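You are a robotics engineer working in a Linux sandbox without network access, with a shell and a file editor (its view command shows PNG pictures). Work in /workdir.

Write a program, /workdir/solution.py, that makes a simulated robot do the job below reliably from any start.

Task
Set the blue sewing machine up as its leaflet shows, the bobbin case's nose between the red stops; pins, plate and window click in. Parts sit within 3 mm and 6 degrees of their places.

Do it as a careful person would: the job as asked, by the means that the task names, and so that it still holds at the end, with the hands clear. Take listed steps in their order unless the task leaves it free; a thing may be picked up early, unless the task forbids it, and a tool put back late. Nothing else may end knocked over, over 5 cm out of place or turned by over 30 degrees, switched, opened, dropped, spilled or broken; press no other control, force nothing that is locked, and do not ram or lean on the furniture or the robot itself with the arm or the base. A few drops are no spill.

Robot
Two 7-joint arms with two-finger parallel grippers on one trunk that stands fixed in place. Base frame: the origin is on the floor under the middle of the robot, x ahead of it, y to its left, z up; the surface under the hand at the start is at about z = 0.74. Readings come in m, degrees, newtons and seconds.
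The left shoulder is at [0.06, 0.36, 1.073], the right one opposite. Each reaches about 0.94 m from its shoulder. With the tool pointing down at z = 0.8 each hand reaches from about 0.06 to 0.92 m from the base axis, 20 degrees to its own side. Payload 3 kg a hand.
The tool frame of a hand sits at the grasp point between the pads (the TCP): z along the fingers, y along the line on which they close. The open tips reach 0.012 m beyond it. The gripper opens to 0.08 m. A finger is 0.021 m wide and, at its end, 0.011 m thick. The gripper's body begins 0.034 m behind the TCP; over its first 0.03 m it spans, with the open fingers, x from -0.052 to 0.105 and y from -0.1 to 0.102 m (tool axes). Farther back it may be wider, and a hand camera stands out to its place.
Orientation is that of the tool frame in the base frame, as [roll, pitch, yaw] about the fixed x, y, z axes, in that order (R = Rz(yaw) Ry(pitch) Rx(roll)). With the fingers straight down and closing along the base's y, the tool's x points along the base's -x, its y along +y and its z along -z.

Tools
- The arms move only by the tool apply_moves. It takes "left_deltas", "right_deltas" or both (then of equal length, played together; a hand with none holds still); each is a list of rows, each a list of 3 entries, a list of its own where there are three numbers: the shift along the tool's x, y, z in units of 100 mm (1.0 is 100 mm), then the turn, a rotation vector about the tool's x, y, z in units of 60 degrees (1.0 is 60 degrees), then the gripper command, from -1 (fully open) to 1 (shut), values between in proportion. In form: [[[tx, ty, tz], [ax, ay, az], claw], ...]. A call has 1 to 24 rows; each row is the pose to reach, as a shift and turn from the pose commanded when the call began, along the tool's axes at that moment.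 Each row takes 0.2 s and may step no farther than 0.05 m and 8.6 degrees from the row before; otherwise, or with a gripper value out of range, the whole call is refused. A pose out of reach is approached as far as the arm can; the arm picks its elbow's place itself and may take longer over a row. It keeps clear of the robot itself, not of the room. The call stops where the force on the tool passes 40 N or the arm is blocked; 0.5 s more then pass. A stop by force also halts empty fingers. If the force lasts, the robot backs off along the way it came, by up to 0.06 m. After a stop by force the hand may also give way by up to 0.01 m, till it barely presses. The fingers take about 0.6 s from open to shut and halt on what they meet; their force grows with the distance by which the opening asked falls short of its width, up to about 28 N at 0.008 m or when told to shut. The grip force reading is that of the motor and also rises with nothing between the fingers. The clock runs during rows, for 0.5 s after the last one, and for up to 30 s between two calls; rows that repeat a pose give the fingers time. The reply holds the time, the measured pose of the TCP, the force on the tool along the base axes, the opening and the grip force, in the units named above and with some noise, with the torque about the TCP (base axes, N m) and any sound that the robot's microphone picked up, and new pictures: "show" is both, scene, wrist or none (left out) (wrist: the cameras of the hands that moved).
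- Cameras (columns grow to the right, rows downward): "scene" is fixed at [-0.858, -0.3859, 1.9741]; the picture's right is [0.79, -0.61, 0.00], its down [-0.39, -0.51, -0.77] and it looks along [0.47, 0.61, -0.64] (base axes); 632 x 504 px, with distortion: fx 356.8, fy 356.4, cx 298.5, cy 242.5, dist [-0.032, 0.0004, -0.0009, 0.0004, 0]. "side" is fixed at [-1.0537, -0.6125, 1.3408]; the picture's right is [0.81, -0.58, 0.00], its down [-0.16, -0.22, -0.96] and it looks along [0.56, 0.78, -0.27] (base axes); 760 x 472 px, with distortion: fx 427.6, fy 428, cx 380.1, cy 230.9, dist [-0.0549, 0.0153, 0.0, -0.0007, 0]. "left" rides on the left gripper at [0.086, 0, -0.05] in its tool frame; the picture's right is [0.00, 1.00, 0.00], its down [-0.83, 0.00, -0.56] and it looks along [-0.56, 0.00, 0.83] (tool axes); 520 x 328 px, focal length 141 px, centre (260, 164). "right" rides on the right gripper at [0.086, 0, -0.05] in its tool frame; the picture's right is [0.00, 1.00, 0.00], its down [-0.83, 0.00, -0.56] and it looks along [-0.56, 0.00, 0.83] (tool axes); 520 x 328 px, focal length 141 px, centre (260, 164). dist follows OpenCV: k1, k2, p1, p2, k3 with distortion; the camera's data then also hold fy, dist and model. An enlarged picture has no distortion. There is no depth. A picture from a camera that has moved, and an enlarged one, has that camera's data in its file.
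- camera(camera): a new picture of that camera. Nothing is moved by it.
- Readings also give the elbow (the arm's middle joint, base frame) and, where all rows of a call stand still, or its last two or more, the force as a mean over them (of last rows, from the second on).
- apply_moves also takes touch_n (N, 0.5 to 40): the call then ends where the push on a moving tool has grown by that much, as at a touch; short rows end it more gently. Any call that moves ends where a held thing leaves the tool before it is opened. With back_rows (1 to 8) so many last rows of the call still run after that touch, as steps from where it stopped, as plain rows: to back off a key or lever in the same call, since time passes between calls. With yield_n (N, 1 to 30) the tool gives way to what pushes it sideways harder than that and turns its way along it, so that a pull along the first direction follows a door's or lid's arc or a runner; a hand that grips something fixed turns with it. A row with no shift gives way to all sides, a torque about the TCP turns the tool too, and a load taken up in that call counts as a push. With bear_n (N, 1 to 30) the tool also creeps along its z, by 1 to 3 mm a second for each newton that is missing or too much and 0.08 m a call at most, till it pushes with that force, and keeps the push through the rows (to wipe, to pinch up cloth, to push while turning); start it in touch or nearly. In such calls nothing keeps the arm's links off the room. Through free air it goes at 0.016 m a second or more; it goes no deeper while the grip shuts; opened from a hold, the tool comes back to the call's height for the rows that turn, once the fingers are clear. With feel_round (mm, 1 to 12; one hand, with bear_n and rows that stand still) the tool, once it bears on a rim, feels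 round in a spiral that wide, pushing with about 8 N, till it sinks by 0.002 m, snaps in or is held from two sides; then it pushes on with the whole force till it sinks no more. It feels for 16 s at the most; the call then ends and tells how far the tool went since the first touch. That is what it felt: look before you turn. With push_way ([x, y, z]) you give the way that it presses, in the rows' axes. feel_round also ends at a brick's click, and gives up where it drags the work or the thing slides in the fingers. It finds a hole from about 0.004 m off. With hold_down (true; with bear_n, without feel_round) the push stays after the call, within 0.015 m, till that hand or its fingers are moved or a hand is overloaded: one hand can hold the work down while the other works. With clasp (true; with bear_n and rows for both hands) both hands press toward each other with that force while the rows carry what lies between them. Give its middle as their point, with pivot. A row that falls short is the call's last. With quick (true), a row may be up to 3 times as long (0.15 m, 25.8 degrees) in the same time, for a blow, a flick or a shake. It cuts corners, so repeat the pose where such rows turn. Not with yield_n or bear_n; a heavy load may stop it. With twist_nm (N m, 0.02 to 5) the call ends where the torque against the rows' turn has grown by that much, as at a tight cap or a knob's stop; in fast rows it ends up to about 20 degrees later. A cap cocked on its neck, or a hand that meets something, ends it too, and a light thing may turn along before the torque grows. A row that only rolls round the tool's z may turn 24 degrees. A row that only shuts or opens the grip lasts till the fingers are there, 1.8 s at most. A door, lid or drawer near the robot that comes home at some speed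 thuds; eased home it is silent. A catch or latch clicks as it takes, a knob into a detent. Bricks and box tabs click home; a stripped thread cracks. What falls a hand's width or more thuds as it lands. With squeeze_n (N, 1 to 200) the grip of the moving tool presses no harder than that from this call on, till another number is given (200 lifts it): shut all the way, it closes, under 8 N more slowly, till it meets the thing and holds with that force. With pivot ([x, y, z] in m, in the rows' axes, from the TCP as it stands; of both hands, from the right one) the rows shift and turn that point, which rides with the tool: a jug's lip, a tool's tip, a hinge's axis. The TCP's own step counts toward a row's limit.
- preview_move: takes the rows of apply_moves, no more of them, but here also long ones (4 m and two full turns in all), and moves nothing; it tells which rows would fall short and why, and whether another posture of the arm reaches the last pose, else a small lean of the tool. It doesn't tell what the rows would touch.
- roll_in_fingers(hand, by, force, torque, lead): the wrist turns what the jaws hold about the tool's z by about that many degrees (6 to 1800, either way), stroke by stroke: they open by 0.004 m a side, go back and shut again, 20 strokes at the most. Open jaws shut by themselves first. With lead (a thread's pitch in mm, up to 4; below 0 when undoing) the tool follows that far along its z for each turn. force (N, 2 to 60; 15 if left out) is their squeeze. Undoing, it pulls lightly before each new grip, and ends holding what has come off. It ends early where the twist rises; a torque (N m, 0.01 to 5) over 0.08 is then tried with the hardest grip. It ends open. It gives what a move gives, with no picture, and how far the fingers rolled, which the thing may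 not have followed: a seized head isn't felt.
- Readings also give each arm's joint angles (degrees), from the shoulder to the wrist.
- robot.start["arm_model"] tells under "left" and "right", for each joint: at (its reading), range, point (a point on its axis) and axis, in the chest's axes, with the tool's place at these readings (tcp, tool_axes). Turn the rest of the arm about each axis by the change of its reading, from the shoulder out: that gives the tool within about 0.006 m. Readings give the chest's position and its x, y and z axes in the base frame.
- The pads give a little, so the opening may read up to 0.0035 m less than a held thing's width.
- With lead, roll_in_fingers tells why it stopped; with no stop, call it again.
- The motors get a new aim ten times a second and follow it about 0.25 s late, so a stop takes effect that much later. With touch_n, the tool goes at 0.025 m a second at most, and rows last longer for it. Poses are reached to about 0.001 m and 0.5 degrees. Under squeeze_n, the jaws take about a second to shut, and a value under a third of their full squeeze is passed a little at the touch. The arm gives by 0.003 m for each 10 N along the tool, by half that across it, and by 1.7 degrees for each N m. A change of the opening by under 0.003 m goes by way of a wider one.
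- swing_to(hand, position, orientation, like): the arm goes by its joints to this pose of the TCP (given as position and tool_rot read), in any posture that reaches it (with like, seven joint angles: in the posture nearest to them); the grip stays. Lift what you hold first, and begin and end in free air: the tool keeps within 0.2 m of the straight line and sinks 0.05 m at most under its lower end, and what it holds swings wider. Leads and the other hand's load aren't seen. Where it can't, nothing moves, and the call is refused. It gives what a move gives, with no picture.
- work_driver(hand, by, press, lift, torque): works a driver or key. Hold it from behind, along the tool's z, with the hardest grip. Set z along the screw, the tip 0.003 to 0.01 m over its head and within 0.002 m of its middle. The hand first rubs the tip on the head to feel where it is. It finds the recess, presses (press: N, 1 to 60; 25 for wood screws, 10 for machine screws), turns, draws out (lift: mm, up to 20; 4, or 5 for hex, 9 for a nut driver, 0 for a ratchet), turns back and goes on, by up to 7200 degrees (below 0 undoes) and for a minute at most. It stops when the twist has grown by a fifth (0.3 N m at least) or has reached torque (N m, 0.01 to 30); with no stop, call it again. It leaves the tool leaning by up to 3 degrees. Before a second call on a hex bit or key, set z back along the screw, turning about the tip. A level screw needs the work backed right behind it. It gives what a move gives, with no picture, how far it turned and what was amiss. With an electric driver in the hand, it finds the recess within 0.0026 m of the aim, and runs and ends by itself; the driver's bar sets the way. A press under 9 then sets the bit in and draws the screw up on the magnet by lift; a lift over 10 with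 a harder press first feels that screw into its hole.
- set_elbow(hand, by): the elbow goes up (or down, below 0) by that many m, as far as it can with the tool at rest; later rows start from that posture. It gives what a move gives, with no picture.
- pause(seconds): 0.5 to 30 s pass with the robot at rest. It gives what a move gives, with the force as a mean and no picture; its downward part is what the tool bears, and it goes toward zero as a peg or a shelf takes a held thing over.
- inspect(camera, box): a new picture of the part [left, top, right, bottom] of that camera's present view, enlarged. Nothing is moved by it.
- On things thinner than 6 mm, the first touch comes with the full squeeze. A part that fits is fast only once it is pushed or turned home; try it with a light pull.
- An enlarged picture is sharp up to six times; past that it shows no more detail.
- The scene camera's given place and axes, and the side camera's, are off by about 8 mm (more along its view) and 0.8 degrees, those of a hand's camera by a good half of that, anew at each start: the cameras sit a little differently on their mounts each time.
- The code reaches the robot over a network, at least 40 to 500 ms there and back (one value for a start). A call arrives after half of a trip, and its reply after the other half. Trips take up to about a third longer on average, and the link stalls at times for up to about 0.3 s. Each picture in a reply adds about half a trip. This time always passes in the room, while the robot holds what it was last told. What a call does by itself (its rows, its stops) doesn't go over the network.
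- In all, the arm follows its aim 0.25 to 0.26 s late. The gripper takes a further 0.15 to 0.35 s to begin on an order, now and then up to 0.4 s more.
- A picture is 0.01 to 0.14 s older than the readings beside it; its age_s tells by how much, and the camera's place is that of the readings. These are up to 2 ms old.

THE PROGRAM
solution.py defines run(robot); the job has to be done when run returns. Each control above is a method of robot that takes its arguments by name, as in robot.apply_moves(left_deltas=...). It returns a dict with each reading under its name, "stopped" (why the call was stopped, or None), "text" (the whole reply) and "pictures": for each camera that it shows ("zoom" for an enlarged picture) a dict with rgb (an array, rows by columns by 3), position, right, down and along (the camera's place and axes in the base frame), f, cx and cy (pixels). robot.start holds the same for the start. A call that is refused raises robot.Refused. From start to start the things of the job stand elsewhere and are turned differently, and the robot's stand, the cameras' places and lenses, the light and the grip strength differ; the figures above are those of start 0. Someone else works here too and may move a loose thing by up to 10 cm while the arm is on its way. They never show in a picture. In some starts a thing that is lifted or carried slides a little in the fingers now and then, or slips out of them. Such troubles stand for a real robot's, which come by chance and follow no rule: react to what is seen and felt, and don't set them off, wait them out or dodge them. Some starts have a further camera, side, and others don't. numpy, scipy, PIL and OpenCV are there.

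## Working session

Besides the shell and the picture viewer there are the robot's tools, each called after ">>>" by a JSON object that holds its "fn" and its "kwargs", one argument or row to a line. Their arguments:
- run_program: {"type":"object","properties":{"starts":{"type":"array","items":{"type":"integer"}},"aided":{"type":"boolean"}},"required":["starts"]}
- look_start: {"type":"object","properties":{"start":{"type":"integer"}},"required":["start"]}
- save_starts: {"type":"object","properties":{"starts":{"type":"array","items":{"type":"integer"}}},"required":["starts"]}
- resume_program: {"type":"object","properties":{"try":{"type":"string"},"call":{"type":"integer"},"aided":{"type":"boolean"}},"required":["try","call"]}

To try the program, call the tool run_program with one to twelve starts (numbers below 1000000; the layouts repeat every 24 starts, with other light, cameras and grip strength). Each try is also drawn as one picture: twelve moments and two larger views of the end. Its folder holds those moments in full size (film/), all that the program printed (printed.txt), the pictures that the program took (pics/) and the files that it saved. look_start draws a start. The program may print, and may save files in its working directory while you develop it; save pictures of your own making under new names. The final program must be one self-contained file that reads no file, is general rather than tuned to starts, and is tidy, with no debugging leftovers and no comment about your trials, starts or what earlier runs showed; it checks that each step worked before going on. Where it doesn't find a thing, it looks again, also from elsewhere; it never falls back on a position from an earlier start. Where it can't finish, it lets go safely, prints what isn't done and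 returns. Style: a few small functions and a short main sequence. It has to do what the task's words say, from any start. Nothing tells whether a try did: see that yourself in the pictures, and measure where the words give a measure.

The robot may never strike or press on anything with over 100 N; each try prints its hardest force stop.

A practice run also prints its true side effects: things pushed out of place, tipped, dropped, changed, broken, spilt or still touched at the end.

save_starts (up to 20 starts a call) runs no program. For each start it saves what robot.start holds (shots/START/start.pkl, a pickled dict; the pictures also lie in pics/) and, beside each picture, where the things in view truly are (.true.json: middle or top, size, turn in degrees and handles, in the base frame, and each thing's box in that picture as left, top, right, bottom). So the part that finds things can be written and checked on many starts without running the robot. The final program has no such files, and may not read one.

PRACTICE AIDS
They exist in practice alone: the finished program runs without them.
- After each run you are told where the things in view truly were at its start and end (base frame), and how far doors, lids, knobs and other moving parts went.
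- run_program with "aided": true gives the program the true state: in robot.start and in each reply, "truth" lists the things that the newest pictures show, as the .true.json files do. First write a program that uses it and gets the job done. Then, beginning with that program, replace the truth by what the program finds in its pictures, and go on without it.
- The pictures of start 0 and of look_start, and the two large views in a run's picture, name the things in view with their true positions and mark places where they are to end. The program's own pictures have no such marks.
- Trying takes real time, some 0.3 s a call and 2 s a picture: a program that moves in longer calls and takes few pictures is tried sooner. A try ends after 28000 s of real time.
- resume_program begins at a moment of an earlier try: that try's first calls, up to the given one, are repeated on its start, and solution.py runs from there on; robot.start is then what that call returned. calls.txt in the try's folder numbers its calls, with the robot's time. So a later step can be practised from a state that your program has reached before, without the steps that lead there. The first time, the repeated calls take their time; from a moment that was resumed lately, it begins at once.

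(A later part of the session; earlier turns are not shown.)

```bash
cd /workdir && cat src/g_steps.py src/h_main.py
```

```text
# ---------------------------------------------------------------- the steps

@dataclass
class Step:
    """How one part is fitted."""
    name: str
    side: str
    seat: tuple           # in the machine's axes
    hold: Hold
    entry: float          # how high above the seat the part must come in
    leave: float          # and where the fingers let it go,
    gap: float            # opening this far a side
    ways: tuple = ()      # the ways to hold it there; if none are given, any that have room
    lean: float = 0       # of the part as it goes in
    shy: float = 0        # how far toward the robot it keeps on the way in
    press: Press = None
    clicks: bool = False
    inside: str = ""      # the part on which it is centred


INTO_WELL, CAMERA_UP = ((0, 27, (0, 0, 0)),), (-35, -27, -45)
ON_FELT = MACHINE_TOP + 4
PIN_BY_TOP = Hold(6, 79, (40, 30), gap=8)
PIN_BY_FOOT = Hold(6, 26, (60,), offsets=((5, 0, 0),))
LYING_PIN = Hold(6, 72, (-90, -82, -75), offsets=((2.7, 0, 0),), edge=-10.5)
PIN_PRESS = Press(94, tilt=10, sway=(1, 1, 0))
FELT_BY_RIM = Hold(46, 0.3, (0, -5, -10), gap=4)
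STEPS = [
    Step("hook", "left", (*WELL, WELL_FLOOR), Hold(42, 4.5, (27,), gap=4), 18, 9.5, 1.5, INTO_WELL,
         shy=2.5, press=Press(10, 14, drag=(-4, 0))),
    Step("bobbin case", "left", (*WELL, WELL_FLOOR + 4),
         Hold(30, 4.3, (27,), tuple(a + b for a in (0, 180) for b in range(-45, 46, 15)), gap=4, edge=5), 11, 3.2, 2.5, INTO_WELL,
         press=Press(10.6, 8, sway=(2, 2, 12))),
    Step("wound bobbin", "left", (*WELL, WELL_FLOOR + 6.8), Hold(20.4, 3.8, (27,), edge=5), 11, 4.3, 3, INTO_WELL,
         press=Press(11.2), inside="bobbin case"),
    # One finger goes into the plate's hole, the other onto its short edge.
    Step("plate", "left", (*WELL, LEDGE), Hold(25, 0.5, (27,), (0, 180), ((0, 28, 0), (0, -28, 0)), 4), 9, 5.3, 2,
         ((0, 27, (0, 28, 0)), (0, 27, (0, -28, 0))), press=Press(5, 36, sway=(2.5, 0, 0), drag=(0, 3.5)), clicks=True),
    Step("window", "left", (*WELL, LEDGE + 2.5), Hold(22, 3, (27,), (0, 180), edge=5), 6, 2.5, 4, INTO_WELL,
         press=Press(10, tilt=33), clicks=True),
    # The attachment leans forward, or the hand would meet the machine's arm.
    Step("attachment", "left", (*PEGS, BASE_TOP + 1.7), Hold(42.3, 42.6, (0, 10), (90, 270), ((30, 0, 0), (40, 0, 0))),
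         14, 6, 12, ((270, 10, (40, 0, 0)), (270, 0, (30, 0, 0))), lean=10, press=Press(51.9)),
    Step("right pin", "right", (*RIGHT_HOLE, MACHINE_TOP - 18), PIN_BY_FOOT, 21, 3, 6, press=PIN_PRESS, clicks=True),
    Step("left pin", "right", (*LEFT_HOLE, MACHINE_TOP - 18), PIN_BY_FOOT, 21, 3, 6, press=PIN_PRESS, clicks=True),
    Step("left felt", "right", (*LEFT_HOLE, MACHINE_TOP), FELT_BY_RIM, 79, 35, 4),
    Step("right felt", "right", (*RIGHT_HOLE, MACHINE_TOP), FELT_BY_RIM, 79, 35, 4),
    Step("spool", "right", (*RIGHT_HOLE, ON_FELT), Hold(27, 30, CAMERA_UP), 75, 1, 4),
    Step("cone", "right", (*LEFT_HOLE, ON_FELT), Hold(28, 75, CAMERA_UP), 75, 1, 4),
    Step("bare bobbin", "right", (*WINDER, MACHINE_TOP + 2.8), Hold(20.4, 2.4, CAMERA_UP), 19, 1, 4,
         press=Press(12, 10, yaw=60, sway=(1, 1, 0))),
    Step("spool holder", "right", (*RIGHT_HOLE, ON_FELT + 56.5), Hold(16, 3.9, CAMERA_UP), 18.5, 1, 4)]


def ways_in(arm, part, step, seat, hold):
    """The ways in which the arm can hold the part as it goes to its seat."""
    return dict.fromkeys(step.ways, 12) or ways(arm, part, raised(seat, step.leave + 8), hold,
                                                step.entry + 10 - step.leave)


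def take_pin(arm, pin, step, seat):
    """The handier hand takes the pin by its top. If that is the other hand, this one takes it over near its foot."""
    _, helper, by_top = handiest(arm.other, pin, PIN_BY_TOP)
    there = ways_in(arm, pin, step, seat, by_top) if helper is arm else ways(helper, pin, pin.pose, by_top)
    if not pick(helper, pin, by_top, there):
        raise Trouble(f"neither hand can get at the {pin.name}")
    if helper is not arm:
        there = ways_in(arm, pin, step, seat, step.hold)
        hand_over(helper, step.hold, step.hold.grip(*max(there, key=there.get)))


def bring(arm, part, step, seat):
    """Fetches the part and lets it go at its seat."""
    if part.shape is PIN and not is_lying(part.pose):
        take_pin(arm, part, step, seat)
    else:
        hold = LYING_PIN if part.shape is PIN else step.hold
        fetch(arm, part, hold, ways_in(arm, part, step, seat, hold))
    lower(arm, seat @ frame((-step.lean / 10, 0, 0), pitch=-step.lean), step.entry, step.leave, step.shy)
    let_go(arm, seat, step.gap, max(step.entry, part.shape.height) - step.hold.height - step.leave + 12)


def is_at(part, seat, within):
    """Whether the part is that near to its seat, and turned like it."""
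    period = part.shape.period
    error = (heading(inv(seat) @ part.pose) + period / 2) % period - period / 2 if period else 0
    x, y, z = (part.pose - seat)[:3, 3]
    return max(np.hypot(x, y), abs(z) / 3, abs(error) / 4) < within and not is_lying(part.pose)


def finish(arm, part, step, seat, clicks):
    """Makes sure that the part is home, by pressing on it, by a look or both."""
    if step.press and not (step.clicks and arm.clicks > clicks):
        press(arm, part, seat, step.press, clicks + step.clicks)
        part.pose = seat
    if part.shape is CASE:
        face(arm, part, arm.pose)
    if part.shape is CASE or not step.press:
        look_at(arm, part, 5)
        if not is_at(part, seat, 2):
            raise Trouble(f"the {part.name} does not sit right")


# ---------------------------------------------------------------- the main sequence

def set_aside(arm):
    """Sets the held thing down on a free place of the table; a pin is laid down."""
    posture = frame(yaw=heading(arm.held.pose))
    if arm.held.shape is PIN:
        posture = raised(PIN.postures[1], 14) @ frame(yaw=-bearing(arm.grip))
    for place, yaw in product(islice(free_places(arm.things, arm.held, [posture]), 8), (0, 45, -45, 90, -90, 180)):
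        place = arm.held.shape.turned(place, yaw)
        hand = place @ inv(arm.grip)
        if arm.clearance(hand) > 2 and arm.travel(raised(hand, 25), [hand]):
            return put_down(arm, place)
    raise Trouble(f"there is no place to set the {arm.held.name} down")


def withdraw(arm):
    """Empties the hand and parks it."""
    if arm.held and arm.width < 2:
        arm.held = None
    for _ in range(5):
        if arm.clearance(arm.pose) < 6 and arm.clearance(raised(arm.pose, 20)) >= arm.clearance(arm.pose) - 1:
            arm.touch(raised(arm.pose, 20), 8, 4)
    if arm.held:
        set_aside(arm)
    arm.park()


def recover(arm, trouble, *things):
    print(f"Trying again: {trouble}.")
    withdraw(arm)
    withdraw(arm.other)
    for thing in things:
        find_again(arm, thing)


def prepare(action, arm, *things):
    """Does something to the things that makes a later step possible; tries again if it goes wrong."""
    for _ in range(3):
        try:
            return action(arm, *things)
        except Trouble as trouble:
            recover(arm, trouble, *things[::-1])


def carry_out(arm, part, step, seat):
    """Does one step. If something goes wrong, finds the part anew and tries again."""
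    clicks, refit, part.seat = arm.clicks, False, seat
    for _ in range(7):
        try:
            if refit or not is_at(part, seat, 4 if step.press else 2):
                refit = False
                bring(arm, part, step, seat)
            refit = True
            return finish(arm, part, step, seat, clicks)
        except Trouble as trouble:
            recover(arm, trouble, part)
    raise Trouble(f"the {part.name} could not be fitted")


def seat_of(step, parts):
    seat = parts["machine"].pose @ frame(step.seat)
    return moved(seat, (parts[step.inside].pose - seat)[:3, 3] * (1, 1, 0)) if step.inside else seat


def run(robot):
    things, steps = [], list(STEPS)
    arms = {side: Arm(robot, side, things) for side in ("left", "right")}
    arms["left"].other, arms["right"].other = arms["right"], arms["left"]
    try:
        parts = find_parts(arms["left"], arms["right"])
        prepare(clear_well, arms["left"], parts["cone"])
        for step in STEPS:
            if step.name == "right pin":
                prepare(push_out, arms["right"], parts["spool"], parts["cone"])
            carry_out(arms[step.side], parts[step.name], step, seat_of(step, parts))
            steps.remove(step)
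    except Trouble as trouble:
        print(f"Stopped: {trouble}. Not fitted: {', '.join(step.name for step in steps)}.")
    for arm in arms.values():
        try:
            withdraw(arm)
        except Trouble as trouble:
            print(f"The {arm.side} hand stays where it is: {trouble}.")
```

```bash
cd /workdir && cat src/a_geo.py src/b_shapes.py
```

```text
"""Sets the blue sewing machine up as its leaflet shows.

Lengths are in mm and angles in degrees; poses are 4 x 4 matrices in the base frame.
The left hand fits the parts of the bed, the right hand those of the top. Everything is found by
matching the outlines of the things' shapes to pictures from the hand cameras.
"""
from dataclasses import dataclass, field, replace
from functools import cache, cached_property
from itertools import chain, groupby, islice, product

import cv2
import numpy as np
from numpy.linalg import inv, norm
from scipy.ndimage import map_coordinates
from scipy.optimize import differential_evolution, least_squares
from scipy.spatial.transform import Rotation


class Trouble(Exception):
    """A step did not work."""


# ---------------------------------------------------------------- poses and solids

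def turn(vector):
    return cv2.Rodrigues(np.radians(np.array(vector, float)))[0]


def frame(xyz=(0, 0, 0), yaw=0, pitch=0, roll=0):
    pose = np.eye(4)
    pose[:3, :3] = turn((0, 0, yaw)) @ turn((0, pitch, 0)) @ turn((roll, 0, 0))
    pose[:3, 3] = xyz
    return pose


def turn_vector(pose):
    return Rotation.from_matrix(pose[:3, :3]).as_rotvec(degrees=True)


def tool(xyz, yaw=0, tilt=0):
    """Pose of a hand whose fingers point down, tipped forward by tilt and then turned by yaw."""
    return frame(xyz, yaw, -tilt) @ np.diag([-1.0, 1.0, -1.0, 1.0])


def moved(pose, shift, spin=(0, 0, 0)):
    """The pose shifted along, and turned on the spot about, the base axes."""
    result = np.eye(4)
    result[:3, :3], result[:3, 3] = turn(spin) @ pose[:3, :3], pose[:3, 3] + shift
    return result


def raised(pose, height):
    return moved(pose, (0, 0, height))


def at(pose, points):
    return np.asarray(points, float) @ pose[:3, :3].T + pose[:3, 3]


def heading(pose):
    return np.degrees(np.arctan2(pose[1, 0], pose[0, 0]))


def azimuth(vector):
    return np.degrees(np.arctan2(vector[1], vector[0]))


def is_lying(pose):
    return abs(pose[2, 2]) < 0.5


def unit(vectors):
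    return vectors / (norm(vectors, axis=-1, keepdims=True) + 1e-9)


def box(x0, x1, y0, y1, z0, z1):
    """A solid is its middle, its half sizes and whether it is round."""
    return (x0 + x1) / 2, (y0 + y1) / 2, (z0 + z1) / 2, (x1 - x0) / 2, (y1 - y0) / 2, (z1 - z0) / 2, 0


def cylinder(r, z0, z1, x=0, y=0):
    return x, y, (z0 + z1) / 2, r, r, (z1 - z0) / 2, 1


def distance(solids, points):
    """Signed distance of each point from the nearest of the solids."""
    nearest = np.full(points.shape[:-1], np.inf)
    for *middle, a, b, c, is_round in solids:
        x, y, z = np.moveaxis(abs(points - middle), -1, 0)
        gaps = np.array([np.hypot(x, y) - a, z - c] if is_round else [x - a, y - b, z - c])
        nearest = np.minimum(nearest, norm(np.maximum(gaps, 0), axis=0) + np.minimum(gaps.max(0), 0))
    return nearest


def skin(solids, spacing=13):
    """Points spread over the surfaces of the solids."""
    points = [np.empty((0, 3))]
    for *middle, a, b, c, is_round in solids:
        grid = np.array(list(product(*(np.linspace(-1, 1, int(2 * h / spacing) + 2) for h in (a, b, c)))))
        grid = grid[abs(grid).max(1) == 1]
        if is_round:
            grid[:, :2] = unit(grid[:, :2]) * abs(grid[:, :2]).max(1, keepdims=True)
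        points.append(middle + grid * (a, b, c))
    return np.vstack(points)


def ring(r, z, x=0, y=0, count=40):
    """An edge is rows of a point and the edge's direction there."""
    angle = np.arange(count) * 2 * np.pi / count
    cos, sin, zero = np.cos(angle), np.sin(angle), np.zeros(count)
    return np.c_[x + r * cos, y + r * sin, z + zero, -sin, cos, zero]


def line(start, end, count=12):
    way = np.subtract(end, start)
    return np.c_[start + np.linspace(0.12, 0.88, count)[:, None] * way, np.tile(unit(way), (count, 1))]


def rim(x0, x1, y0, y1, z, count=12):
    corners = [(x0, y0, z), (x1, y0, z), (x1, y1, z), (x0, y1, z)]
    return np.vstack([line(corners[i - 1], corners[i], count) for i in range(4)])


# ---------------------------------------------------------------- the things' shapes

@dataclass(eq=False)
class Shape:
    """A thing in its own axes, with the origin under its middle."""
    solids: list
    edges: list = field(default_factory=list)     # edges that show from above
    colours: list = field(default_factory=list)   # (colour, points that have it)
    flanks: list = field(default_factory=list)    # round walls: (radius, height, radius, height)
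    period: int = 0                               # the turn after which it looks the same; 0 if round
    level: float = 0                              # how high above the table it is laid out
    pointer: object = None                        # rates a turn by a picture, where the outline tells it poorly
    lying: tuple = ()                             # fallen over: its axis' height at the foot, its slope, its colour

    @property
    def height(self):
        return max(solid[2] + solid[5] for solid in self.solids)

    @property
    def radius(self):
        return max(max(abs(x) + a, abs(y) + b) for x, y, _, a, b, _, _ in self.solids)

    @cached_property
    def points(self):
        return skin(self.solids)

    @property
    def postures(self):
        """The ways it can rest on a level surface, as poses."""
        fallen = self.lying and [frame((-self.height / 2, 0, self.lying[0]), pitch=90 + self.lying[1])]
        return [np.eye(4), *fallen]

    def middle(self, pose):
        return at(pose, (0, 0, self.height / 2))

    def sole(self, pose):
        """The point of the surface under it."""
        return np.r_[self.middle(pose)[:2], pose[2, 3] - (self.lying[0] if is_lying(pose) else 0)]

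    def turned(self, pose, yaw):
        """The pose turned about the vertical through the middle."""
        return frame(self.middle(pose), yaw) @ frame(-self.middle(pose)) @ pose

    def colours_at(self, pose):
        axis = line((0, 0, 0), (0, 0, self.height), 8)[:, :3]
        return [(self.lying[2], axis)] if self.lying and is_lying(pose) else self.colours

    @cached_property
    def slender_points(self):
        """Points on the parts that could pass between the points of another shape."""
        return skin([solid for solid in self.solids if max(solid[3:5]) < 8], 6)


def dots(r, z, x=0, y=0):
    return ring(r, z, x, y, 8)[:, :3]


def bobbin_shape(filling):
    return Shape([cylinder(10.2, 0, 11.7)],
                 [ring(10.15, 11.6), ring(10.15, 0.3), ring(8.6, 11.6, count=20), ring(4.8, 11.6, count=12),
                  ring(3, 11.5, count=12)],
                 [("grey", dots(9.5, 11.7)), (filling, ring(6.8, 11.2, count=17)[:, :3])], lying=(10.2, 0, filling))


def red_nose(view, pose):
    """How well the red mark on the bobbin case's nose lies along the pose's x axis."""
    r, g, _ = view.patch(pose, np.arange(18, 25), np.arange(-2.4, 2.5, 0.2), 11.5)
    return (r - g).mean()


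def rib_lines(view, pose):
    """How sharply the faint edges of the window's rib run along the pose's y axis."""
    return (np.diff(view.patch(pose, np.arange(-8, 8, 0.4), np.arange(-9, 10), 6).mean(2)) ** 2).sum()


TABLE, TRAY_LEVEL = 740, 13
TABLE_EDGE = -200     # from the machine's middle
HOOK = Shape([cylinder(21, 0, 11)], [ring(20.95, 10.7), ring(15.3, 10.4), ring(20.8, 0.2)],
             [("grey", dots(18, 11)), ("grey", dots(5, 3))], [(21, 3, 21, 10)])
CASE = Shape([cylinder(15, 0, 11.5), box(14, 26, -3, 3, 7, 11.5)],
             [ring(14.93, 11.5)[2:-1], ring(10.85, 11.5), ring(14.8, 0.3)],
             [("dark", dots(13, 11.5)), ("red", dots(1, 11.5, 21))], [(15, 3, 15, 11)], 360, pointer=red_nose)
WOUND_BOBBIN, BARE_BOBBIN = bobbin_shape("teal"), bobbin_shape("grey")
PLATE = Shape([box(-26.5, 26.5, -41, 41, 0, 5)],
              [ring(17.66, 4.9), ring(13.85, 2.4), rim(-26.5, 26.5, -41, 41, 4.8)],
              [("grey", dots(22, 5)), ("grey", dots(5, 5, 0, 32)), ("grey", dots(5, 5, 0, -32))],
              period=180, level=TRAY_LEVEL)
WINDOW = Shape([cylinder(17, 0, 2.5), box(-3, 3, -11, 11, 0, 10)],
               [ring(16.93, 2.4), ring(16.93, 0.2)], [("blue", dots(13, 2.5))],
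               period=180, level=TRAY_LEVEL, pointer=rib_lines)
ATTACHMENT = Shape([box(-21, 21, -78, 78, 0, 52)], [rim(-21.15, 21.15, -77.9, 77.9, 52, 20)],
                   [("blue", rim(-15, 15, -70, 70, 52, 4)[:, :3])], period=180)
PIN = Shape([cylinder(4.5, 0, 17.3), cylinder(2.85, 0, 94)],
            [ring(4.3, 17.4, count=24), ring(4.1, 0.7, count=24), ring(1.8, 94.4, count=16)],
            [("grey", dots(0.5, 93))], [(2.85, 15, 2.85, 58), (2.85, 53, 2.85, 98), (4.5, 0, 4.5, 17)],
            lying=(4.9, 1.3, "streak"))
FELT = Shape([cylinder(23, 0, 4)], [ring(22.98, 3.8), ring(22.98, 1), ring(3.72, 3.8, count=24)],
             [("red", dots(19, 4)), ("red", dots(8, 4))], level=TRAY_LEVEL)
SPOOL = Shape([cylinder(14.5, 53.4, 56.2), cylinder(13.4, 0, 56), cylinder(14.5, 0.6, 3)],
              [ring(14.53, 56.2), ring(3.44, 56.2, count=20), ring(14.53, 53.4), ring(14.53, 0.6)],
              [("light", dots(9, 56.2))], [(13.4, 5, 13.4, 50)], lying=(14.5, 0, "yellow"))
CONE = Shape([cylinder(12.5, 0, 95.6), cylinder(14.3, 0, 85), cylinder(17, 0, 44), cylinder(20, 0, 4)],
             [ring(12.5, 95.6), ring(8.34, 95.6), ring(12.5, 85.3, count=24), ring(20, 4, count=24), ring(20, 0)],
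             [("yellow", dots(10.4, 95.6))], [(18.9, 8, 14.2, 80)], lying=(19.6, 4, "teal"))
HOLDER = Shape([cylinder(16.6, 0, 3.5), cylinder(7.5, 0, 13)],
               [ring(16.65, 3.5), ring(7.52, 13, count=24), ring(3.84, 13, count=12)],
               [("dark", dots(14, 3.5)), ("dark", dots(5.5, 13))])
TRAY = Shape([box(-35, 35, -160, 160, 0, 6), *(box(-11, 11, y - 11, y + 11, 0, TRAY_LEVEL) for y in (-115, -45, 10))])
PIN_BLOCK = Shape([box(-22, 22, -50, 50, 0, 22)],
                  [rim(-22, 22, -49.5, 49.5, 21.5), ring(5, 22, 0, 27.5, 12), ring(5, 22, 0, -27.5, 12)],
                  [("wood", rim(-17, 17, -45, 45, 22, 4)[:, :3])], period=180)

# The machine's x axis points to its back and its y axis to its needle end.
WELL, PEGS, WINDER = (-18, 105), (-72.5, 75.3), (39.2, -128)
LEFT_HOLE, RIGHT_HOLE = (52, 20), (52, -60)
BASE_TOP, WELL_FLOOR, LEDGE, BED_TOP, MACHINE_TOP = 18.3, 47.4, 67.3, 72, 240
MACHINE_SOLIDS = [
    box(-97, 97, -166, 166, 0, BASE_TOP), box(-97, 97, -166, -9, 0, BED_TOP),              # base
    box(-50, -45, -9, 160, 0, BED_TOP), box(9, 75, -9, 160, 0, BED_TOP),                   # bed around the well
    box(-50, 9, -9, 63.4, 0, BED_TOP), box(-50, 9, 146.6, 160, 0, BED_TOP),
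    box(-50, 9, 60, 67, 0, LEDGE), box(-50, 9, 143, 150, 0, LEDGE),
    box(15, 85, -162, -45, 0, 230), box(15, 85, 78, 163, 125, 230),                        # pillar, head
    box(14, 86, -165, 167, 190, MACHINE_TOP), box(16, 50, 94, 114, 70, 125),               # arm, needle
    box(-12, 15, -140, -84, 107, 163), box(10, 90, -190, -160, 145, 225),                  # dial, handwheel
    box(4, 15, 102, 108, 195, 215), cylinder(6, 230, 254, 45, 105),                        # thread guides
    cylinder(3, 230, 258, *WINDER), cylinder(5, 230, 253, 38, -147)]                       # winder, its stop
MACHINE = Shape(MACHINE_SOLIDS,
                [rim(14, 86, -165, 167, MACHINE_TOP - 1, 16), rim(-45, 9, 63.4, 146.6, BED_TOP, 6),
                 line((-50, -9, BED_TOP), (-50, 160, BED_TOP)), line((-50, -9, BED_TOP), (15, -9, BED_TOP), 6),
                 line((-97, -166, BED_TOP), (-97, -9, BED_TOP)), line((-97, -9, BASE_TOP), (-97, 166, BASE_TOP))],
                [("blue", rim(-85, -30, -150, -25, BED_TOP, 4)[:, :3]), ("dark", dots(12, BED_TOP, *WELL)),
                 ("blue", line((-85, 0, BASE_TOP), (-85, 160, BASE_TOP))[:, :3]),
                 ("light", rim(-40, 0, 5, 50, BED_TOP, 3)[:, :3])], period=360)
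MACHINE_HOLES = Shape(MACHINE_SOLIDS, [ring(4.79, MACHINE_TOP, *LEFT_HOLE), ring(4.79, MACHINE_TOP, *RIGHT_HOLE)],
                      period=360)
UNKNOWN = Shape([box(-200, 280, 170, 650, 0, 102)])     # where parts may stand before they have been seen
LEAFLET = Shape([box(280, 380, 210, 590, 0, 270)])

# The hand in the tool's axes: its body with the camera, and the body's bulges as their middles and radii.
BODY = [box(-32, 32, -103, 101, -110, -34), box(-52.5, -33, -19, 19, -85, -44), box(72, 108, -20, 20, -88, -52)]
BULGES = np.array([(0, 54, -79, 54.5), (0, 26, -97, 55), (0, -3, -115, 56), (0, -24, -113, 55), (0, -53, -84, 53),
                   (0, 0, -165, 46)])


def fingers(opening):
    """Points on the two tapering fingers."""
    return np.array([(x, side * (opening / 2 + share * min(26, 18.3 - 0.32 * z)), z) for x, side, share, z
                     in product((-10.5, 0, 10.5), (-1, 1), (0, 0.5, 1), (12, 7, 2, -4, -14, -24, -34))])


@dataclass
class Hold:
    """How a thing is held. A way to do so is a yaw, a tilt and an offset of the hand."""
    width: float
    height: float                 # of the fingers' lowest corner above the thing's bottom
    tilts: tuple                  # the best first; below 0 the camera is on the upper side
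    yaws: tuple = tuple(range(0, 360, 15))
    offsets: tuple = ((0, 0, 0),)     # of the tips: beyond and beside the thing's middle, and above that height
    gap: float = 5                # between each open finger and the thing
    edge: float = 6               # how far toward the tips' lower edge a tilted hand holds it
    roll: float = 0               # how far the line on which the fingers close is from level
    rise: float = 50              # from how high the hand comes straight down

    def grip(self, yaw, tilt, offset=(0, 0, 0)):
        """The thing's pose in the tool's axes."""
        edge = self.edge * np.clip(tilt / 24, -1, 1)
        height = self.height + (10.5 - abs(edge)) * abs(np.sin(np.radians(tilt)))
        place = (offset[0] if tilt >= 0 else -offset[0], offset[1], offset[2] + height)
        return inv(frame(yaw=yaw) @ frame(place, roll=self.roll) @ tool(0, 0, tilt) @ frame((-edge, 0, -12)))

    def slanted(self, top, yaws, tilt, roll):
        """A hold near the thing's top: one finger tip is on its wall, the other pad on its upper edge."""
        sin, cos = abs(np.sin(np.radians(roll))), np.cos(np.radians(roll))
        depth = (min(top - self.height, 14 if self.width < 10 else 8) + self.width * sin) / cos
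        width = self.width * cos + depth * sin
        shift = 4 * (tilt / 90) ** 2, np.sign(roll) * (width * cos - self.width) / 2, 0
        return replace(self, width=width, height=top - depth + width * sin / 2, tilts=(tilt,), yaws=yaws, roll=roll,
                       offsets=(tuple(np.add(self.offsets[0], shift)),), rise=depth + 14)


@dataclass(eq=False)
class Thing:
    name: str
    shape: Shape
    pose: np.ndarray = None       # None while its place is not known
    seat: np.ndarray = None       # the pose in which it is to end
    misses: int = 0               # how often the fingers failed to get it

    @property
    def middle(self):
        return self.shape.middle(self.pose)

    def distance(self, points):
        return distance(self.shape.solids, at(inv(self.pose), points))
```

```bash
cd /workdir && cat src/c_vision.py src/e_find.py
```

```text
# ---------------------------------------------------------------- vision

CAMERA = frame((86, 0, -50), 90, 0, -34.25)     # in the tool's axes


class View:
    """A picture from a hand at that pose. mount is the camera's shift and turn from its stated place."""

    def __init__(self, picture, hand, mount):
        self.hand = hand
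        self.focal, self.middle = picture["f"], np.array([picture["cx"], picture["cy"]]) - 0.5
        self.rgb = cv2.GaussianBlur(picture["rgb"].astype(np.float32), (0, 0), 0.8)
        self.size = np.array(self.rgb.shape[1::-1])
        self.remount(mount)

    def remount(self, mount):
        self.pose = self.hand @ CAMERA @ moved(np.eye(4), mount[:3], mount[3:])
        self.eye = self.pose[:3, 3]

    def project(self, points):
        seen = (points - self.eye) @ self.pose[:3, :3]
        return self.middle + self.focal * seen[..., :2] / np.maximum(seen[..., 2:], 1)

    def scale(self, point):
        """Pixels per mm at a point."""
        return self.focal / max((point - self.eye) @ self.pose[:3, 2], 20)

    def inside(self, pixels):
        return ((pixels > 2) & (pixels < self.size - 3)).all(-1)

    def read(self, image, points, shifts):
        """The image's value at each of the points after each of the shifts; zero outside the picture."""
        start, shifts = np.float32((points - self.eye) @ self.pose[:3, :3]), np.float32(shifts @ self.pose[:3, :3])
        zoom = self.focal / np.maximum(start[:, 2] + shifts[:, 2:], 1)
        column, row = (np.clip((start[:, k] + shifts[:, k, None]) * zoom + float(self.middle[k] + 1.5),
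                               0, int(self.size[k] + 1)).astype(np.int32) for k in (0, 1))
        return np.pad(image, 1)[row, column]

    def patch(self, pose, xs, ys, z):
        """The logarithms of red, green and blue on a level grid in the pose's axes."""
        pixels = self.project(at(pose, [[(x, y, z) for y in ys] for x in xs]))
        return self.shades(pixels)

    def shades(self, pixels):
        rows_columns = [pixels[..., 1], pixels[..., 0]]
        return np.log([12 + map_coordinates(self.rgb[..., k], rows_columns, order=1, mode="nearest") for k in range(3)])

    def normals(self, points, directions):
        along = unit(self.project(points + 0.1 * directions) - self.project(points))
        return along[..., ::-1] * (1, -1)

    @cached_property
    def colours(self):
        """Masks of the pixels of each colour, taking the greyest part of the picture for white balance."""
        logs = np.log(self.rgb + 6)
        sample = logs[::4, ::4].reshape(-1, 3)
        grey = sample[(np.ptp(sample, axis=1) < 0.25) & (sample[:, 1] > 3.7)]
        r, g, b = np.moveaxis(logs - (np.median(grey, 0) if len(grey) > 50 else 4.7), -1, 0)
        plain = (abs(r - g) < 0.2) & (abs(b - g) < 0.2)
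        return {"red": r - g > 0.6, "teal": g - r > 0.2, "yellow": g - b > 0.6, "blue": b - r > 0.17,
                "wood": (r - g > 0.15) & (r - g < 0.6) & (g - b > 0.2), "dark": (g < -0.35) & (r - g < 0.4),
                "grey": plain & (g > -0.75), "light": plain & (g > -0.25),
                "streak": plain & (cv2.morphologyEx(b, cv2.MORPH_TOPHAT, np.ones((21, 21))) > 0.15)}

    def grain(self, blur):
        """Direction of the edges as a complex image of doubled angles, near 1 in size on any clear edge."""
        logs = cv2.GaussianBlur(np.log(self.rgb + 12), (0, 0), 0.6 * blur)
        slope = ((cv2.Sobel(logs, -1, 1, 0) + 1j * cv2.Sobel(logs, -1, 0, 1)) ** 2).sum(2)
        return slope / (abs(slope) + 12 * np.median(abs(slope)) + 1e-6)

    def edges_near(self, points, directions, reach):
        """The strongest edge within reach of each point: its pixel, its normal and whether there is one."""
        pixels, normals = self.project(points), self.normals(points, directions)
        span = max(2.0, reach * self.scale(points.mean(0)))
        steps = np.arange(-span - 1, span + 1.01, 0.5)
        across = pixels[:, None] + steps[:, None] * normals[:, None]
        strip = across + np.multiply.outer((-1.5, 0, 1.5), normals[:, None, ::-1] * (1, -1))
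        shades = self.shades(strip).mean(1)
        slope = norm(shades[..., 2:] - shades[..., :-2], axis=0)
        peak = np.clip(slope.argmax(1), 1, slope.shape[1] - 2)
        before, top, after = (slope[np.arange(len(points)), peak + k] for k in (-1, 0, 1))
        offset = steps[peak + 1] + 0.25 * np.clip((before - after) / (before - 2 * top + after - 1e-9), -2, 2)
        found = (top > 0.03) & (top >= before) & (top >= after) & self.inside(pixels)
        return pixels + offset[:, None] * normals, normals, found


def unhidden(points, eye, things):
    """Which of the points no thing hides from the eye."""
    rays = points[:, None] + np.geomspace(1.5, 200, 30)[:, None] * unit(eye - points)[:, None]
    rays = np.where((norm(rays - points[:, None], axis=2) < norm(eye - points, axis=1)[:, None])[..., None], rays, eye)
    return np.all([thing.distance(rays).min(1) > -0.4 for thing in things], axis=0)


def outline(view, shape, pose, others=()):
    """The edges of a shape at that pose that the view shows, in the shape's own axes."""
    x, y, z = at(inv(pose), view.eye)
    edges = list(shape.edges)
    for (r0, z0, r1, z1), side in product(shape.flanks, (-1, 1)):
        angle = np.arctan2(y, x) + side * np.arccos(min(1, r0 / np.hypot(x, y)))
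        out = np.array([np.cos(angle), np.sin(angle)])
        length = (z1 - z0) * max(0, np.hypot(x, y) - r0) / norm((x, y, z - (z0 + z1) / 2))
        edges.append(line((*r0 * out, z0), (*r1 * out, z1), int(min(length / 1.2, 30))))
    edges = np.vstack(edges)
    return edges[unhidden(at(pose, edges[:, :3]), view.eye, [Thing("", shape, pose), *others])]


def search(view, shape, centre, spans, yaws=(0,), step=1.5, count=3, others=(), axes=np.eye(4)):
    """The best few poses for the shape on a grid of shifts (spans, along the axes) and turns from centre."""
    grid = np.stack(np.meshgrid(*(np.arange(-(s // step), s // step + 1) * step for s in spans)), -1)
    grid = grid.reshape(-1, 3) @ axes[:3, :3].T
    grain = view.grain(max(1.0, 0.6 * step * view.scale(centre[:3, 3])))
    masks = [(view.colours[name], points) for name, points in shape.colours_at(centre)]
    found = np.empty((0, 5))
    for yaw in yaws:
        pose, shifts, tint = shape.turned(centre, yaw), grid, np.ones(len(grid))
        for mask, points in masks:
            tint = tint * np.minimum(1, 3 * view.read(mask, at(pose, points), shifts).mean(1))
            shifts, tint = shifts[tint > 0.5], tint[tint > 0.5]
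        if len(shifts):
            pose, shifts = moved(pose, np.median(shifts, 0)), shifts - np.median(shifts, 0)
            edges = outline(view, shape, pose, others)
            for some, keep in ((edges[::5], 3000), (edges, 300)) if len(edges) else ():
                points = at(pose, some[:, :3])
                normals = view.normals(points, some[:, 3:] @ pose[:3, :3].T) @ (1, -1j)
                score = (view.read(grain, points, shifts) @ normals ** 2).real * tint / len(some)
                best = np.argsort(-score)[:keep]
                shifts, tint, score = shifts[best], tint[best], score[best]
            if len(edges):
                found = np.r_[found, np.c_[score, shape.middle(pose) + shifts, np.full(len(score), yaw)]]
    poses = []
    while len(found) and len(poses) < count:
        _, *place, yaw = found[found[:, 0].argmax()]
        poses.append(moved(shape.turned(centre, yaw), place - shape.middle(centre)))
        found = found[norm(found[:, 1:4] - place, axis=1) > 4 * step]
    return poses


def match(view, shape, pose, reach, others=()):
    """Ties the shape's outline to the picture's edges. Gives the misfit in mm as a function of the pose."""
    edges = outline(view, shape, pose, others)
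    edges = edges[view.inside(view.project(at(pose, edges[:, :3])))]
    if len(edges) < 10:
        return lambda trial: np.full(10, 9.0)
    points = at(pose, edges[:, :3])
    pixels, normals, found = view.edges_near(points, edges[:, 3:] @ pose[:3, :3].T, reach)
    scale = view.scale(points.mean(0))
    return lambda trial: np.where(found, ((view.project(at(trial, edges[:, :3])) - pixels) * normals).sum(1) / scale, 9)


def refine(views, shape, pose, slack, others=(), reaches=(1.5, 0.8, 0.6), axes=None):
    """Fits the pose to the views. slack: how far it may be off along and about the axes (0: held)."""
    axes = frame(shape.middle(pose)) if axes is None else axes
    within = inv(axes) @ pose

    def varied(change):
        change = change * slack
        return axes @ moved(np.eye(4), change[:3], change[3:]) @ within

    change = np.zeros(6)
    for reach in reaches:
        misfits = [match(view, shape, varied(change), reach, others) for view in views]
        change = least_squares(lambda c: np.concatenate([m(varied(c)) for m in misfits] + [0.3 * c]), change,
                               loss="cauchy", f_scale=0.2, max_nfev=25).x
    return varied(change)


def pointed(view, shape, pose, span):
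    """The pose turned by up to span, to where the shape's pointer shows."""
    for span, step in ((span, 3), (3, 0.5)):
        turns = [pose @ frame(yaw=yaw) for yaw in np.arange(-span, span, step)]
        pose = max(turns, key=lambda turned: shape.pointer(view, turned))
    return pose


def align(view, shape, pose, others=(), reaches=(1.5, 0.8, 0.6)):
    """Fits the place and turn of a thing that rests on something level."""
    has_turn = is_lying(pose) or shape.period > 0 and not shape.pointer
    pose = refine([view], shape, pose, (3, 3, 0, 0, 0, 5 * has_turn), others, reaches)
    return pointed(view, shape, pose, shape.period / 2) if shape.pointer else pose


def agreement(view, shape, pose, others=()):
    """How well the picture's edges run along the shape's outline, from 0 to 1."""
    edges = outline(view, shape, pose, others)
    points = at(pose, edges[:, :3])
    normals = view.normals(points, edges[:, 3:] @ pose[:3, :3].T) @ (1, -1j)
    grain = view.grain(max(1.0, 0.4 * view.scale(pose[:3, 3])))
    count = max(len(edges), 0.45 * len(outline(view, shape, pose)), 15)
    return (view.read(grain, points, np.zeros((1, 3)))[0] @ normals ** 2).real / count


def rating(view, shape, pose, others):
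    """The agreement, less a part of what a long straight edge would give a lying thing just as well."""
    along = pose[:3, 2] * shape.height if shape.height > 20 else np.cross(pose[:3, 2], (0, 0, 2 * shape.radius))
    beyond = [agreement(view, shape, moved(pose, way), others) for way in (along, -along) if is_lying(pose)]
    return agreement(view, shape, pose, others) - 0.6 * max([0, *beyond])


def fit_mount(views, shape, pose, span):
    """The camera mount and the shape's pose (known within span) that best explain all views, and how many do."""
    matches = []
    for view in views:
        for guess in search(view, shape, pose, (span, span, 0), (-2, -1, 0, 1, 2) if shape.period else (0,), count=1):
            guess = refine([view], shape, guess, (9, 9, 9, 0, 0, 3))
            if agreement(view, shape, guess) > 0.65:
                matches.append((view, match(view, shape, guess, 0.6)))

    def misfit(x):
        for view in views:
            view.remount(x[:6])
        return np.concatenate([m(moved(pose, (*x[6:8], 0), (0, 0, x[8]))) for _, m in matches]
                              + [x[:6] / (8, 8, 8, 1, 1, 1)])

    x = np.zeros(9)
    for scale in (2, 0.2):
        x = least_squares(misfit, x, loss="cauchy", f_scale=scale).x
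    print("  mount", len(matches), "of", len(views), np.median(abs(misfit(x)))) #D
    return x[:6], moved(pose, (*x[6:8], 0), (0, 0, x[8])), len(matches)


# ---------------------------------------------------------------- finding things

PARTS = {"left felt": FELT, "right felt": FELT, "plate": PLATE, "cone": CONE, "attachment": ATTACHMENT,
         "pin block": PIN_BLOCK, "bobbin case": CASE, "window": WINDOW, "wound bobbin": WOUND_BOBBIN,
         "hook": HOOK, "bare bobbin": BARE_BOBBIN, "spool holder": HOLDER, "spool": SPOOL}
LEVELS = (0, 6, TRAY_LEVEL, BASE_TOP, BED_TOP)      # above the table, where a stray part may lie
# The middles of the pictures that cover the table, in the machine's axes.
LEFT_TILES = [(-75, 230), (95, 230), (95, 490), (-75, 490)]
FAR_TILES = [(-120, 60), (-20, 360), (190, 300), (0, 640)]
RIGHT_TILES = [(170, 90), (-120, -100), (-40, -300), (180, -160)]
MACHINE_TILES = [(-30, -85, BED_TOP), (-20, 80, BED_TOP), (50, -90, MACHINE_TOP), (50, 70, MACHINE_TOP)]
# Viewpoints as (distance, yaw, tilt, lean).
HOLE_VIEWS = [(250, 0, -10, -15), (220, 50, -10, -25), (250, 80, 10, 0), (160, 20, 25, -30), (135, 10, 0, 12),
              (220, -40, 0, -5), (300, 0, 30, 0), (200, -50, 25, 10), (190, 65, 30, -10), (150, -20, 15, -15)]
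FELT_VIEWS = [(330, 0, 20, 0), (260, -40, 0, -5), (280, -75, -10, -25), (170, -20, 0, -20), (300, 0, -20, 0),
              (250, 50, -10, -25), (280, 80, 10, 0), (170, 30, 10, -32), (240, -70, 25, -10), (220, 45, 25, 10),
              (180, -20, 25, -20), (300, 70, 35, 0)]


def find_machine(arm):
    """The machine's rough pose, from the hand's whole picture."""
    for shift in ((0, 0, 0), (-60, 0, 60), (0, 100, 0), (0, -200, 0)):
        arm.go(moved(arm.pose, shift))
        view = View(arm.robot.camera(camera=arm.side)["pictures"][arm.side], arm.pose, arm.mount)
        for pose in search(view, MACHINE, frame((700, -200, TABLE)), (200, 250, 0), range(-20, 21, 5), 5, 1):
            return refine([view], MACHINE, pose, (10, 10, 0, 0, 0, 5), reaches=(6, 4, 3))
    raise Trouble("the machine was not found")


def calibrate(arm, shape, pose, point, radius, viewpoints):
    """Looks at a shape from many sides, to learn both its pose and the camera's mount."""
    target = at(pose, point)
    views = (arm.look(target, radius) for stance in viewpoints if arm.travel(viewpoint(target, *stance)))
    views = list(islice(views, 7))
    for span in (22, 6):
        arm.mount, pose, count = fit_mount(views, shape, pose, span)
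    print(arm.side, len(views), arm.mount.round(2), pose[:3, 3].round(2), round(heading(pose), 2)) #D
    if count < 4:
        raise Trouble(f"the {arm.side} camera could not be measured")
    return pose


def viewpoints(arm, point, away):
    """Poses with room from which the camera sees the point, the ones nearly above it first."""
    slants = (-10, -10), (0, -10), (-10, 10), (0, 0), (0, 10), (10, 0), (20, 0), (35, -10)
    for yaws, farther in product(((0, -30, 30), np.multiply((90, 135, 180), -arm.sign)), (1, 1.3, 1.7)):
        for yaw, (tilt, lean) in product(yaws, slants):
            pose = viewpoint(point, farther * away, azimuth(point - arm.shoulder) / 2 + yaw, tilt, lean)
            if arm.spare_reach(pose) > 0 and arm.clearance(pose) > 15:
                if unhidden(np.array([point + (0, 0, 20)]), (pose @ CAMERA)[:3, 3], arm.things[:1]):
                    yield pose


def overview(arm, point, radius, away=370):
    """A picture of what lies around the point, or None."""
    arm.other.park()
    if any(map(arm.travel, islice(viewpoints(arm, point, away), 6))):
        return arm.look(point, radius)


def levels_at(place, thing, things):
    """The heights of the surfaces on which the thing could lie at that place, or a little above or anywhere below."""
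    levels = [other.pose[2, 3] + solid[2] + solid[5] for other in things
              if other is not thing and other.pose is not None and not is_lying(other.pose)
              for solid in other.shape.solids
              if distance([solid], np.r_[at(inv(other.pose), place)[:2], solid[2]]) < 1
              and other.pose[2, 3] + solid[2] - solid[5] < place[2] + 20]
    return [TABLE] + levels


def screens(thing, things):
    """The other things that are apt to hide a part of the thing."""
    return [other for other in things
            if other.shape in (MACHINE, PIN, PIN_BLOCK, CONE, FELT) and other is not thing and other.pose is not None]


def rest(view, shape, pose, levels, others):
    """Tells the height of a thing by its size in the picture. If one of the levels is near, it rests on that."""
    pose = refine([view], shape, pose, (9, 9, 15, 0, 0, 0), others)
    ray, drop = shape.middle(pose) - view.eye, min(np.subtract(levels, shape.sole(pose)[2]), key=abs)
    return moved(pose, ray / ray[2] * drop) if abs(drop) < 5 else pose


def is_possible(place, thing, things):
    """Whether nothing else stands at that place and, once the tray is known, something bears the thing there."""
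    others = [other for other in things if other is not thing and other.pose is not None and other.shape is not UNKNOWN]
    gap = place[2] - max(levels_at(place, thing, others))
    return gap > -2 and (gap < 6 or all(other.shape is not TRAY for other in others)) and all(
        norm((other.middle - place)[:2]) > 12 for other in others if other.shape.radius < 30)


def spot(sights, thing, things, levels, postures=(np.eye(4),)):
    """Scores and poses, the best first, for the thing at one of the levels in the sights (views and their points)."""
    shape, others, found = thing.shape, screens(thing, things), []
    for (view, point), level, posture in product(sights, levels, postures):
        size, period = (shape.height / 2, 360) if is_lying(posture) else (shape.radius, shape.period or 1)
        step = 1.5 if size < 25 else 2.5
        yaws = np.arange(0, period, np.degrees(2 * step / max(size, 25)))
        for pose in search(view, shape, frame((*point[:2], TABLE + level)) @ posture, (160, 160, 0), yaws, step, 4):
            if is_possible(shape.sole(pose), thing, things):
                pose = align(view, shape, pose, others, (1.3 * step, 1, 0.8))
                best = refine([view], shape, pose, (3, 3, 5, 0, 0, 0), others, (1,))
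                found.append((rating(view, shape, best, others), pose))
    found.sort(key=lambda item: -item[0])
    print("spot", thing.name, *[f"{s:.2f}{at(inv(things[0].pose), shape.middle(p)).round()}{'L' * int(is_lying(p))}" for s, p in found[:3] if s > 0.4]) #D
    return [(score, pose) for score, pose in found if score > 0.5]


def survey(arm, tiles):
    """Pictures of the table beside the machine, each with the point in its middle."""
    points = [at(arm.things[0].pose, (x, y, 0)) for x, y in tiles]
    return [(view, point) for point in points if (view := overview(arm, point, 125))]


def find_laid_out(arm, thing, sights):
    """The pose of a thing that is still as it was laid out. If the sights don't show it, adds some from elsewhere."""
    tried = []
    for looker, tiles in ((arm, ()), (arm.other, RIGHT_TILES[:1]), (arm, FAR_TILES), (arm, np.add(LEFT_TILES, (40, 60)))):
        sights += survey(looker, tiles)
        if (pose := confirm(arm, thing, spot(sights, thing, arm.things, [thing.shape.level]), tried, 0.7)) is not None:
            return pose
    raise Trouble(f"the {thing.name} was not found")


def find_all(arm, parts, sights):
    """Finds the parts, those first that show most clearly, so that no other is taken for them."""
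    def clearness(part):
        scores = [score for score, _ in spot(sights, part, arm.things, [part.shape.level])]
        return max(scores) if scores and part.shape is not BARE_BOBBIN else 0     # The wound bobbin looks like it.

    for part in sorted(parts, key=clearness, reverse=True):
        part.pose = find_laid_out(arm, part, sights)
        arm.things.append(part)
    return parts


def sockets(block):
    """The poses of the pins that stand in the block."""
    return [block.pose @ frame((0, y, 6)) for y in (-27.5, 27.5)]


def find_parts(left, right):
    """Finds the machine and the parts, and learns the cameras' mounts. Gives the things by name."""
    things = left.things
    machine = Thing("machine", MACHINE, find_machine(right))
    unknown = Thing("unknown", UNKNOWN, machine.pose)
    things += [machine, Thing("leaflet", LEAFLET, machine.pose), unknown]
    left.park()
    machine.pose = calibrate(right, MACHINE_HOLES, machine.pose, (52, -20, MACHINE_TOP), 45, HOLE_VIEWS)
    sights = survey(left, LEFT_TILES)
    calibrate(left, FELT, find_laid_out(left, Thing("felt", FELT), sights), (0, 0, 4), 30, FELT_VIEWS)
    for view, _ in sights:
        view.remount(left.mount)
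    parts = {name: Thing(name, shape) for name, shape in PARTS.items()}
    felt, _, plate = find_all(left, list(parts.values())[:3], sights)
    side = np.sign(at(inv(plate.pose), felt.middle)[1])     # The plate and the felts lie at the two ends of the tray.
    things.append(Thing("tray", TRAY, plate.pose @ frame(yaw=90 + 90 * side) @ frame((0, -90, -TRAY_LEVEL))))
    find_all(left, list(parts.values())[3:], sights)
    pins = sorted(sockets(parts["pin block"]), key=lambda pose: norm(pose[:3, 3] - left.shoulder))
    things += [Thing(name, PIN, pose) for name, pose in zip(("right pin", "left pin"), pins)]
    things.remove(unknown)
    return {thing.name: thing for thing in things}


def measure(view, thing, things, guess, span=10, depth=14, least=0.55):
    """The thing's pose from a close view, if it is within span beside the guess and within depth above or below it."""
    shape, best = thing.shape, (least, None)
    others = screens(thing, things)
    yaws = np.arange(-6, 7, 2) if is_lying(guess) else np.array((-6, 0, 6) if shape.period else (0,))
    for reach, flip in product({0, depth}, (0, 180) if is_lying(guess) else (0,)):
        for pose in search(view, shape, guess, (span, span, reach), yaws + flip, 1, 2, others):
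            levels = [shape.sole(guess)[2], TABLE + TRAY_LEVEL] + levels_at(shape.sole(pose), thing, things)
            pose = align(view, shape, rest(view, shape, pose, levels, others) if reach else pose, others)
            score = rating(view, shape, pose, others) - 0.01 * min(abs(pose - guess)[2, 3], 8)
            if score > best[0] and shape.sole(pose)[2] > TABLE - 2:
                best = score, pose
    print("  measure", thing.name, *(["9 9 9 9"] if best[1] is None else [(best[1] - guess)[:3, 3], round(heading(inv(guess) @ best[1]), 1)]), round(best[0], 2)) #D
    return best[1]


def look_down(arm, point, radius, away):
    """A picture from above by the nearer hand that gets there, or None."""
    for looker in sorted((arm, arm.other), key=lambda hand: norm(hand.shoulder - point)):
        if view := overview(looker, point, radius, away):
            return view


def look_closely(arm, thing, guess, span, depth=0):
    """The thing's pose if a close look shows it near the guess, or None."""
    shape = thing.shape
    if view := look_down(arm, shape.middle(guess), max(shape.radius, shape.height / 2) + 25, 200 + shape.height / 2):
        return measure(view, thing, arm.things, guess, span, depth, 0.62)


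def confirm(arm, thing, guesses, tried, sure=1):
    """The first of the best few guesses that scores above sure or stands a close look. Skips places tried before."""
    for score, pose in guesses[:4]:
        if score > sure:
            return pose
        if all(norm(thing.shape.middle(pose) - place) > 8 for place in tried):
            tried.append(thing.shape.middle(pose))
            if (pose := look_closely(arm, thing, pose, 10, 14)) is not None:
                return pose


def find_anywhere(arm, thing, last):
    """Looks for the thing around the place where it last was, and then all over the table and the machine."""
    tiles = [(*tile, 0) for tile in LEFT_TILES + FAR_TILES + RIGHT_TILES] + MACHINE_TILES
    points, tried = sorted(at(arm.things[0].pose, tiles), key=lambda point: norm(point - last)), []
    for point in [(last[0] + shift, last[1], TABLE) for shift in (0, 110, -70)] + points:
        if view := look_down(arm, np.array(point), 120, 370):
            levels = LEVELS if point[2] < TABLE + MACHINE_TOP - 1 else (MACHINE_TOP, MACHINE_TOP + 4)
            if (pose := confirm(arm, thing, spot([(view, point)], thing, arm.things, levels, thing.shape.postures), tried)) is not None:
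                return pose


def find_in_block(arm, pin, block):
    """The pin's pose if it stands in its block, or None."""
    if (pose := find_anywhere(arm, block, block.middle)) is not None:
        for other in arm.things:
            if other.shape is PIN and other.pose is not None and block.distance(other.pose[:3, 3]) < 0:
                other.pose = pose @ inv(block.pose) @ other.pose
        block.pose = pose
    for socket in sorted(sockets(block), key=lambda pose: norm(pose[:3, 3] - arm.other.shoulder)):
        if (pose := look_closely(arm, pin, socket, 6)) is not None:
            return pose


def find_again(arm, thing):
    """Looks for a thing at its seat if it last was there, and otherwise wherever it may have got to."""
    shape, last, thing.pose = thing.shape, thing.pose, None
    was_at_seat = thing.seat is not None and norm((last - thing.seat)[:2, 3]) < 40
    if was_at_seat:
        thing.pose = look_closely(arm, thing, thing.seat, 15)
    block = next(other for other in arm.things if other.shape is PIN_BLOCK)
    if thing.pose is None and shape is PIN and block.distance(last[:3, 3]) < 45 and not is_lying(last):
        thing.pose = find_in_block(arm, thing, block)
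    if thing.pose is None:
        thing.pose = find_anywhere(arm, thing, shape.middle(last))
    if thing.pose is None and not was_at_seat:
        raise Trouble(f"the {thing.name} was not found")
    thing.pose = thing.seat if thing.pose is None else thing.pose
```

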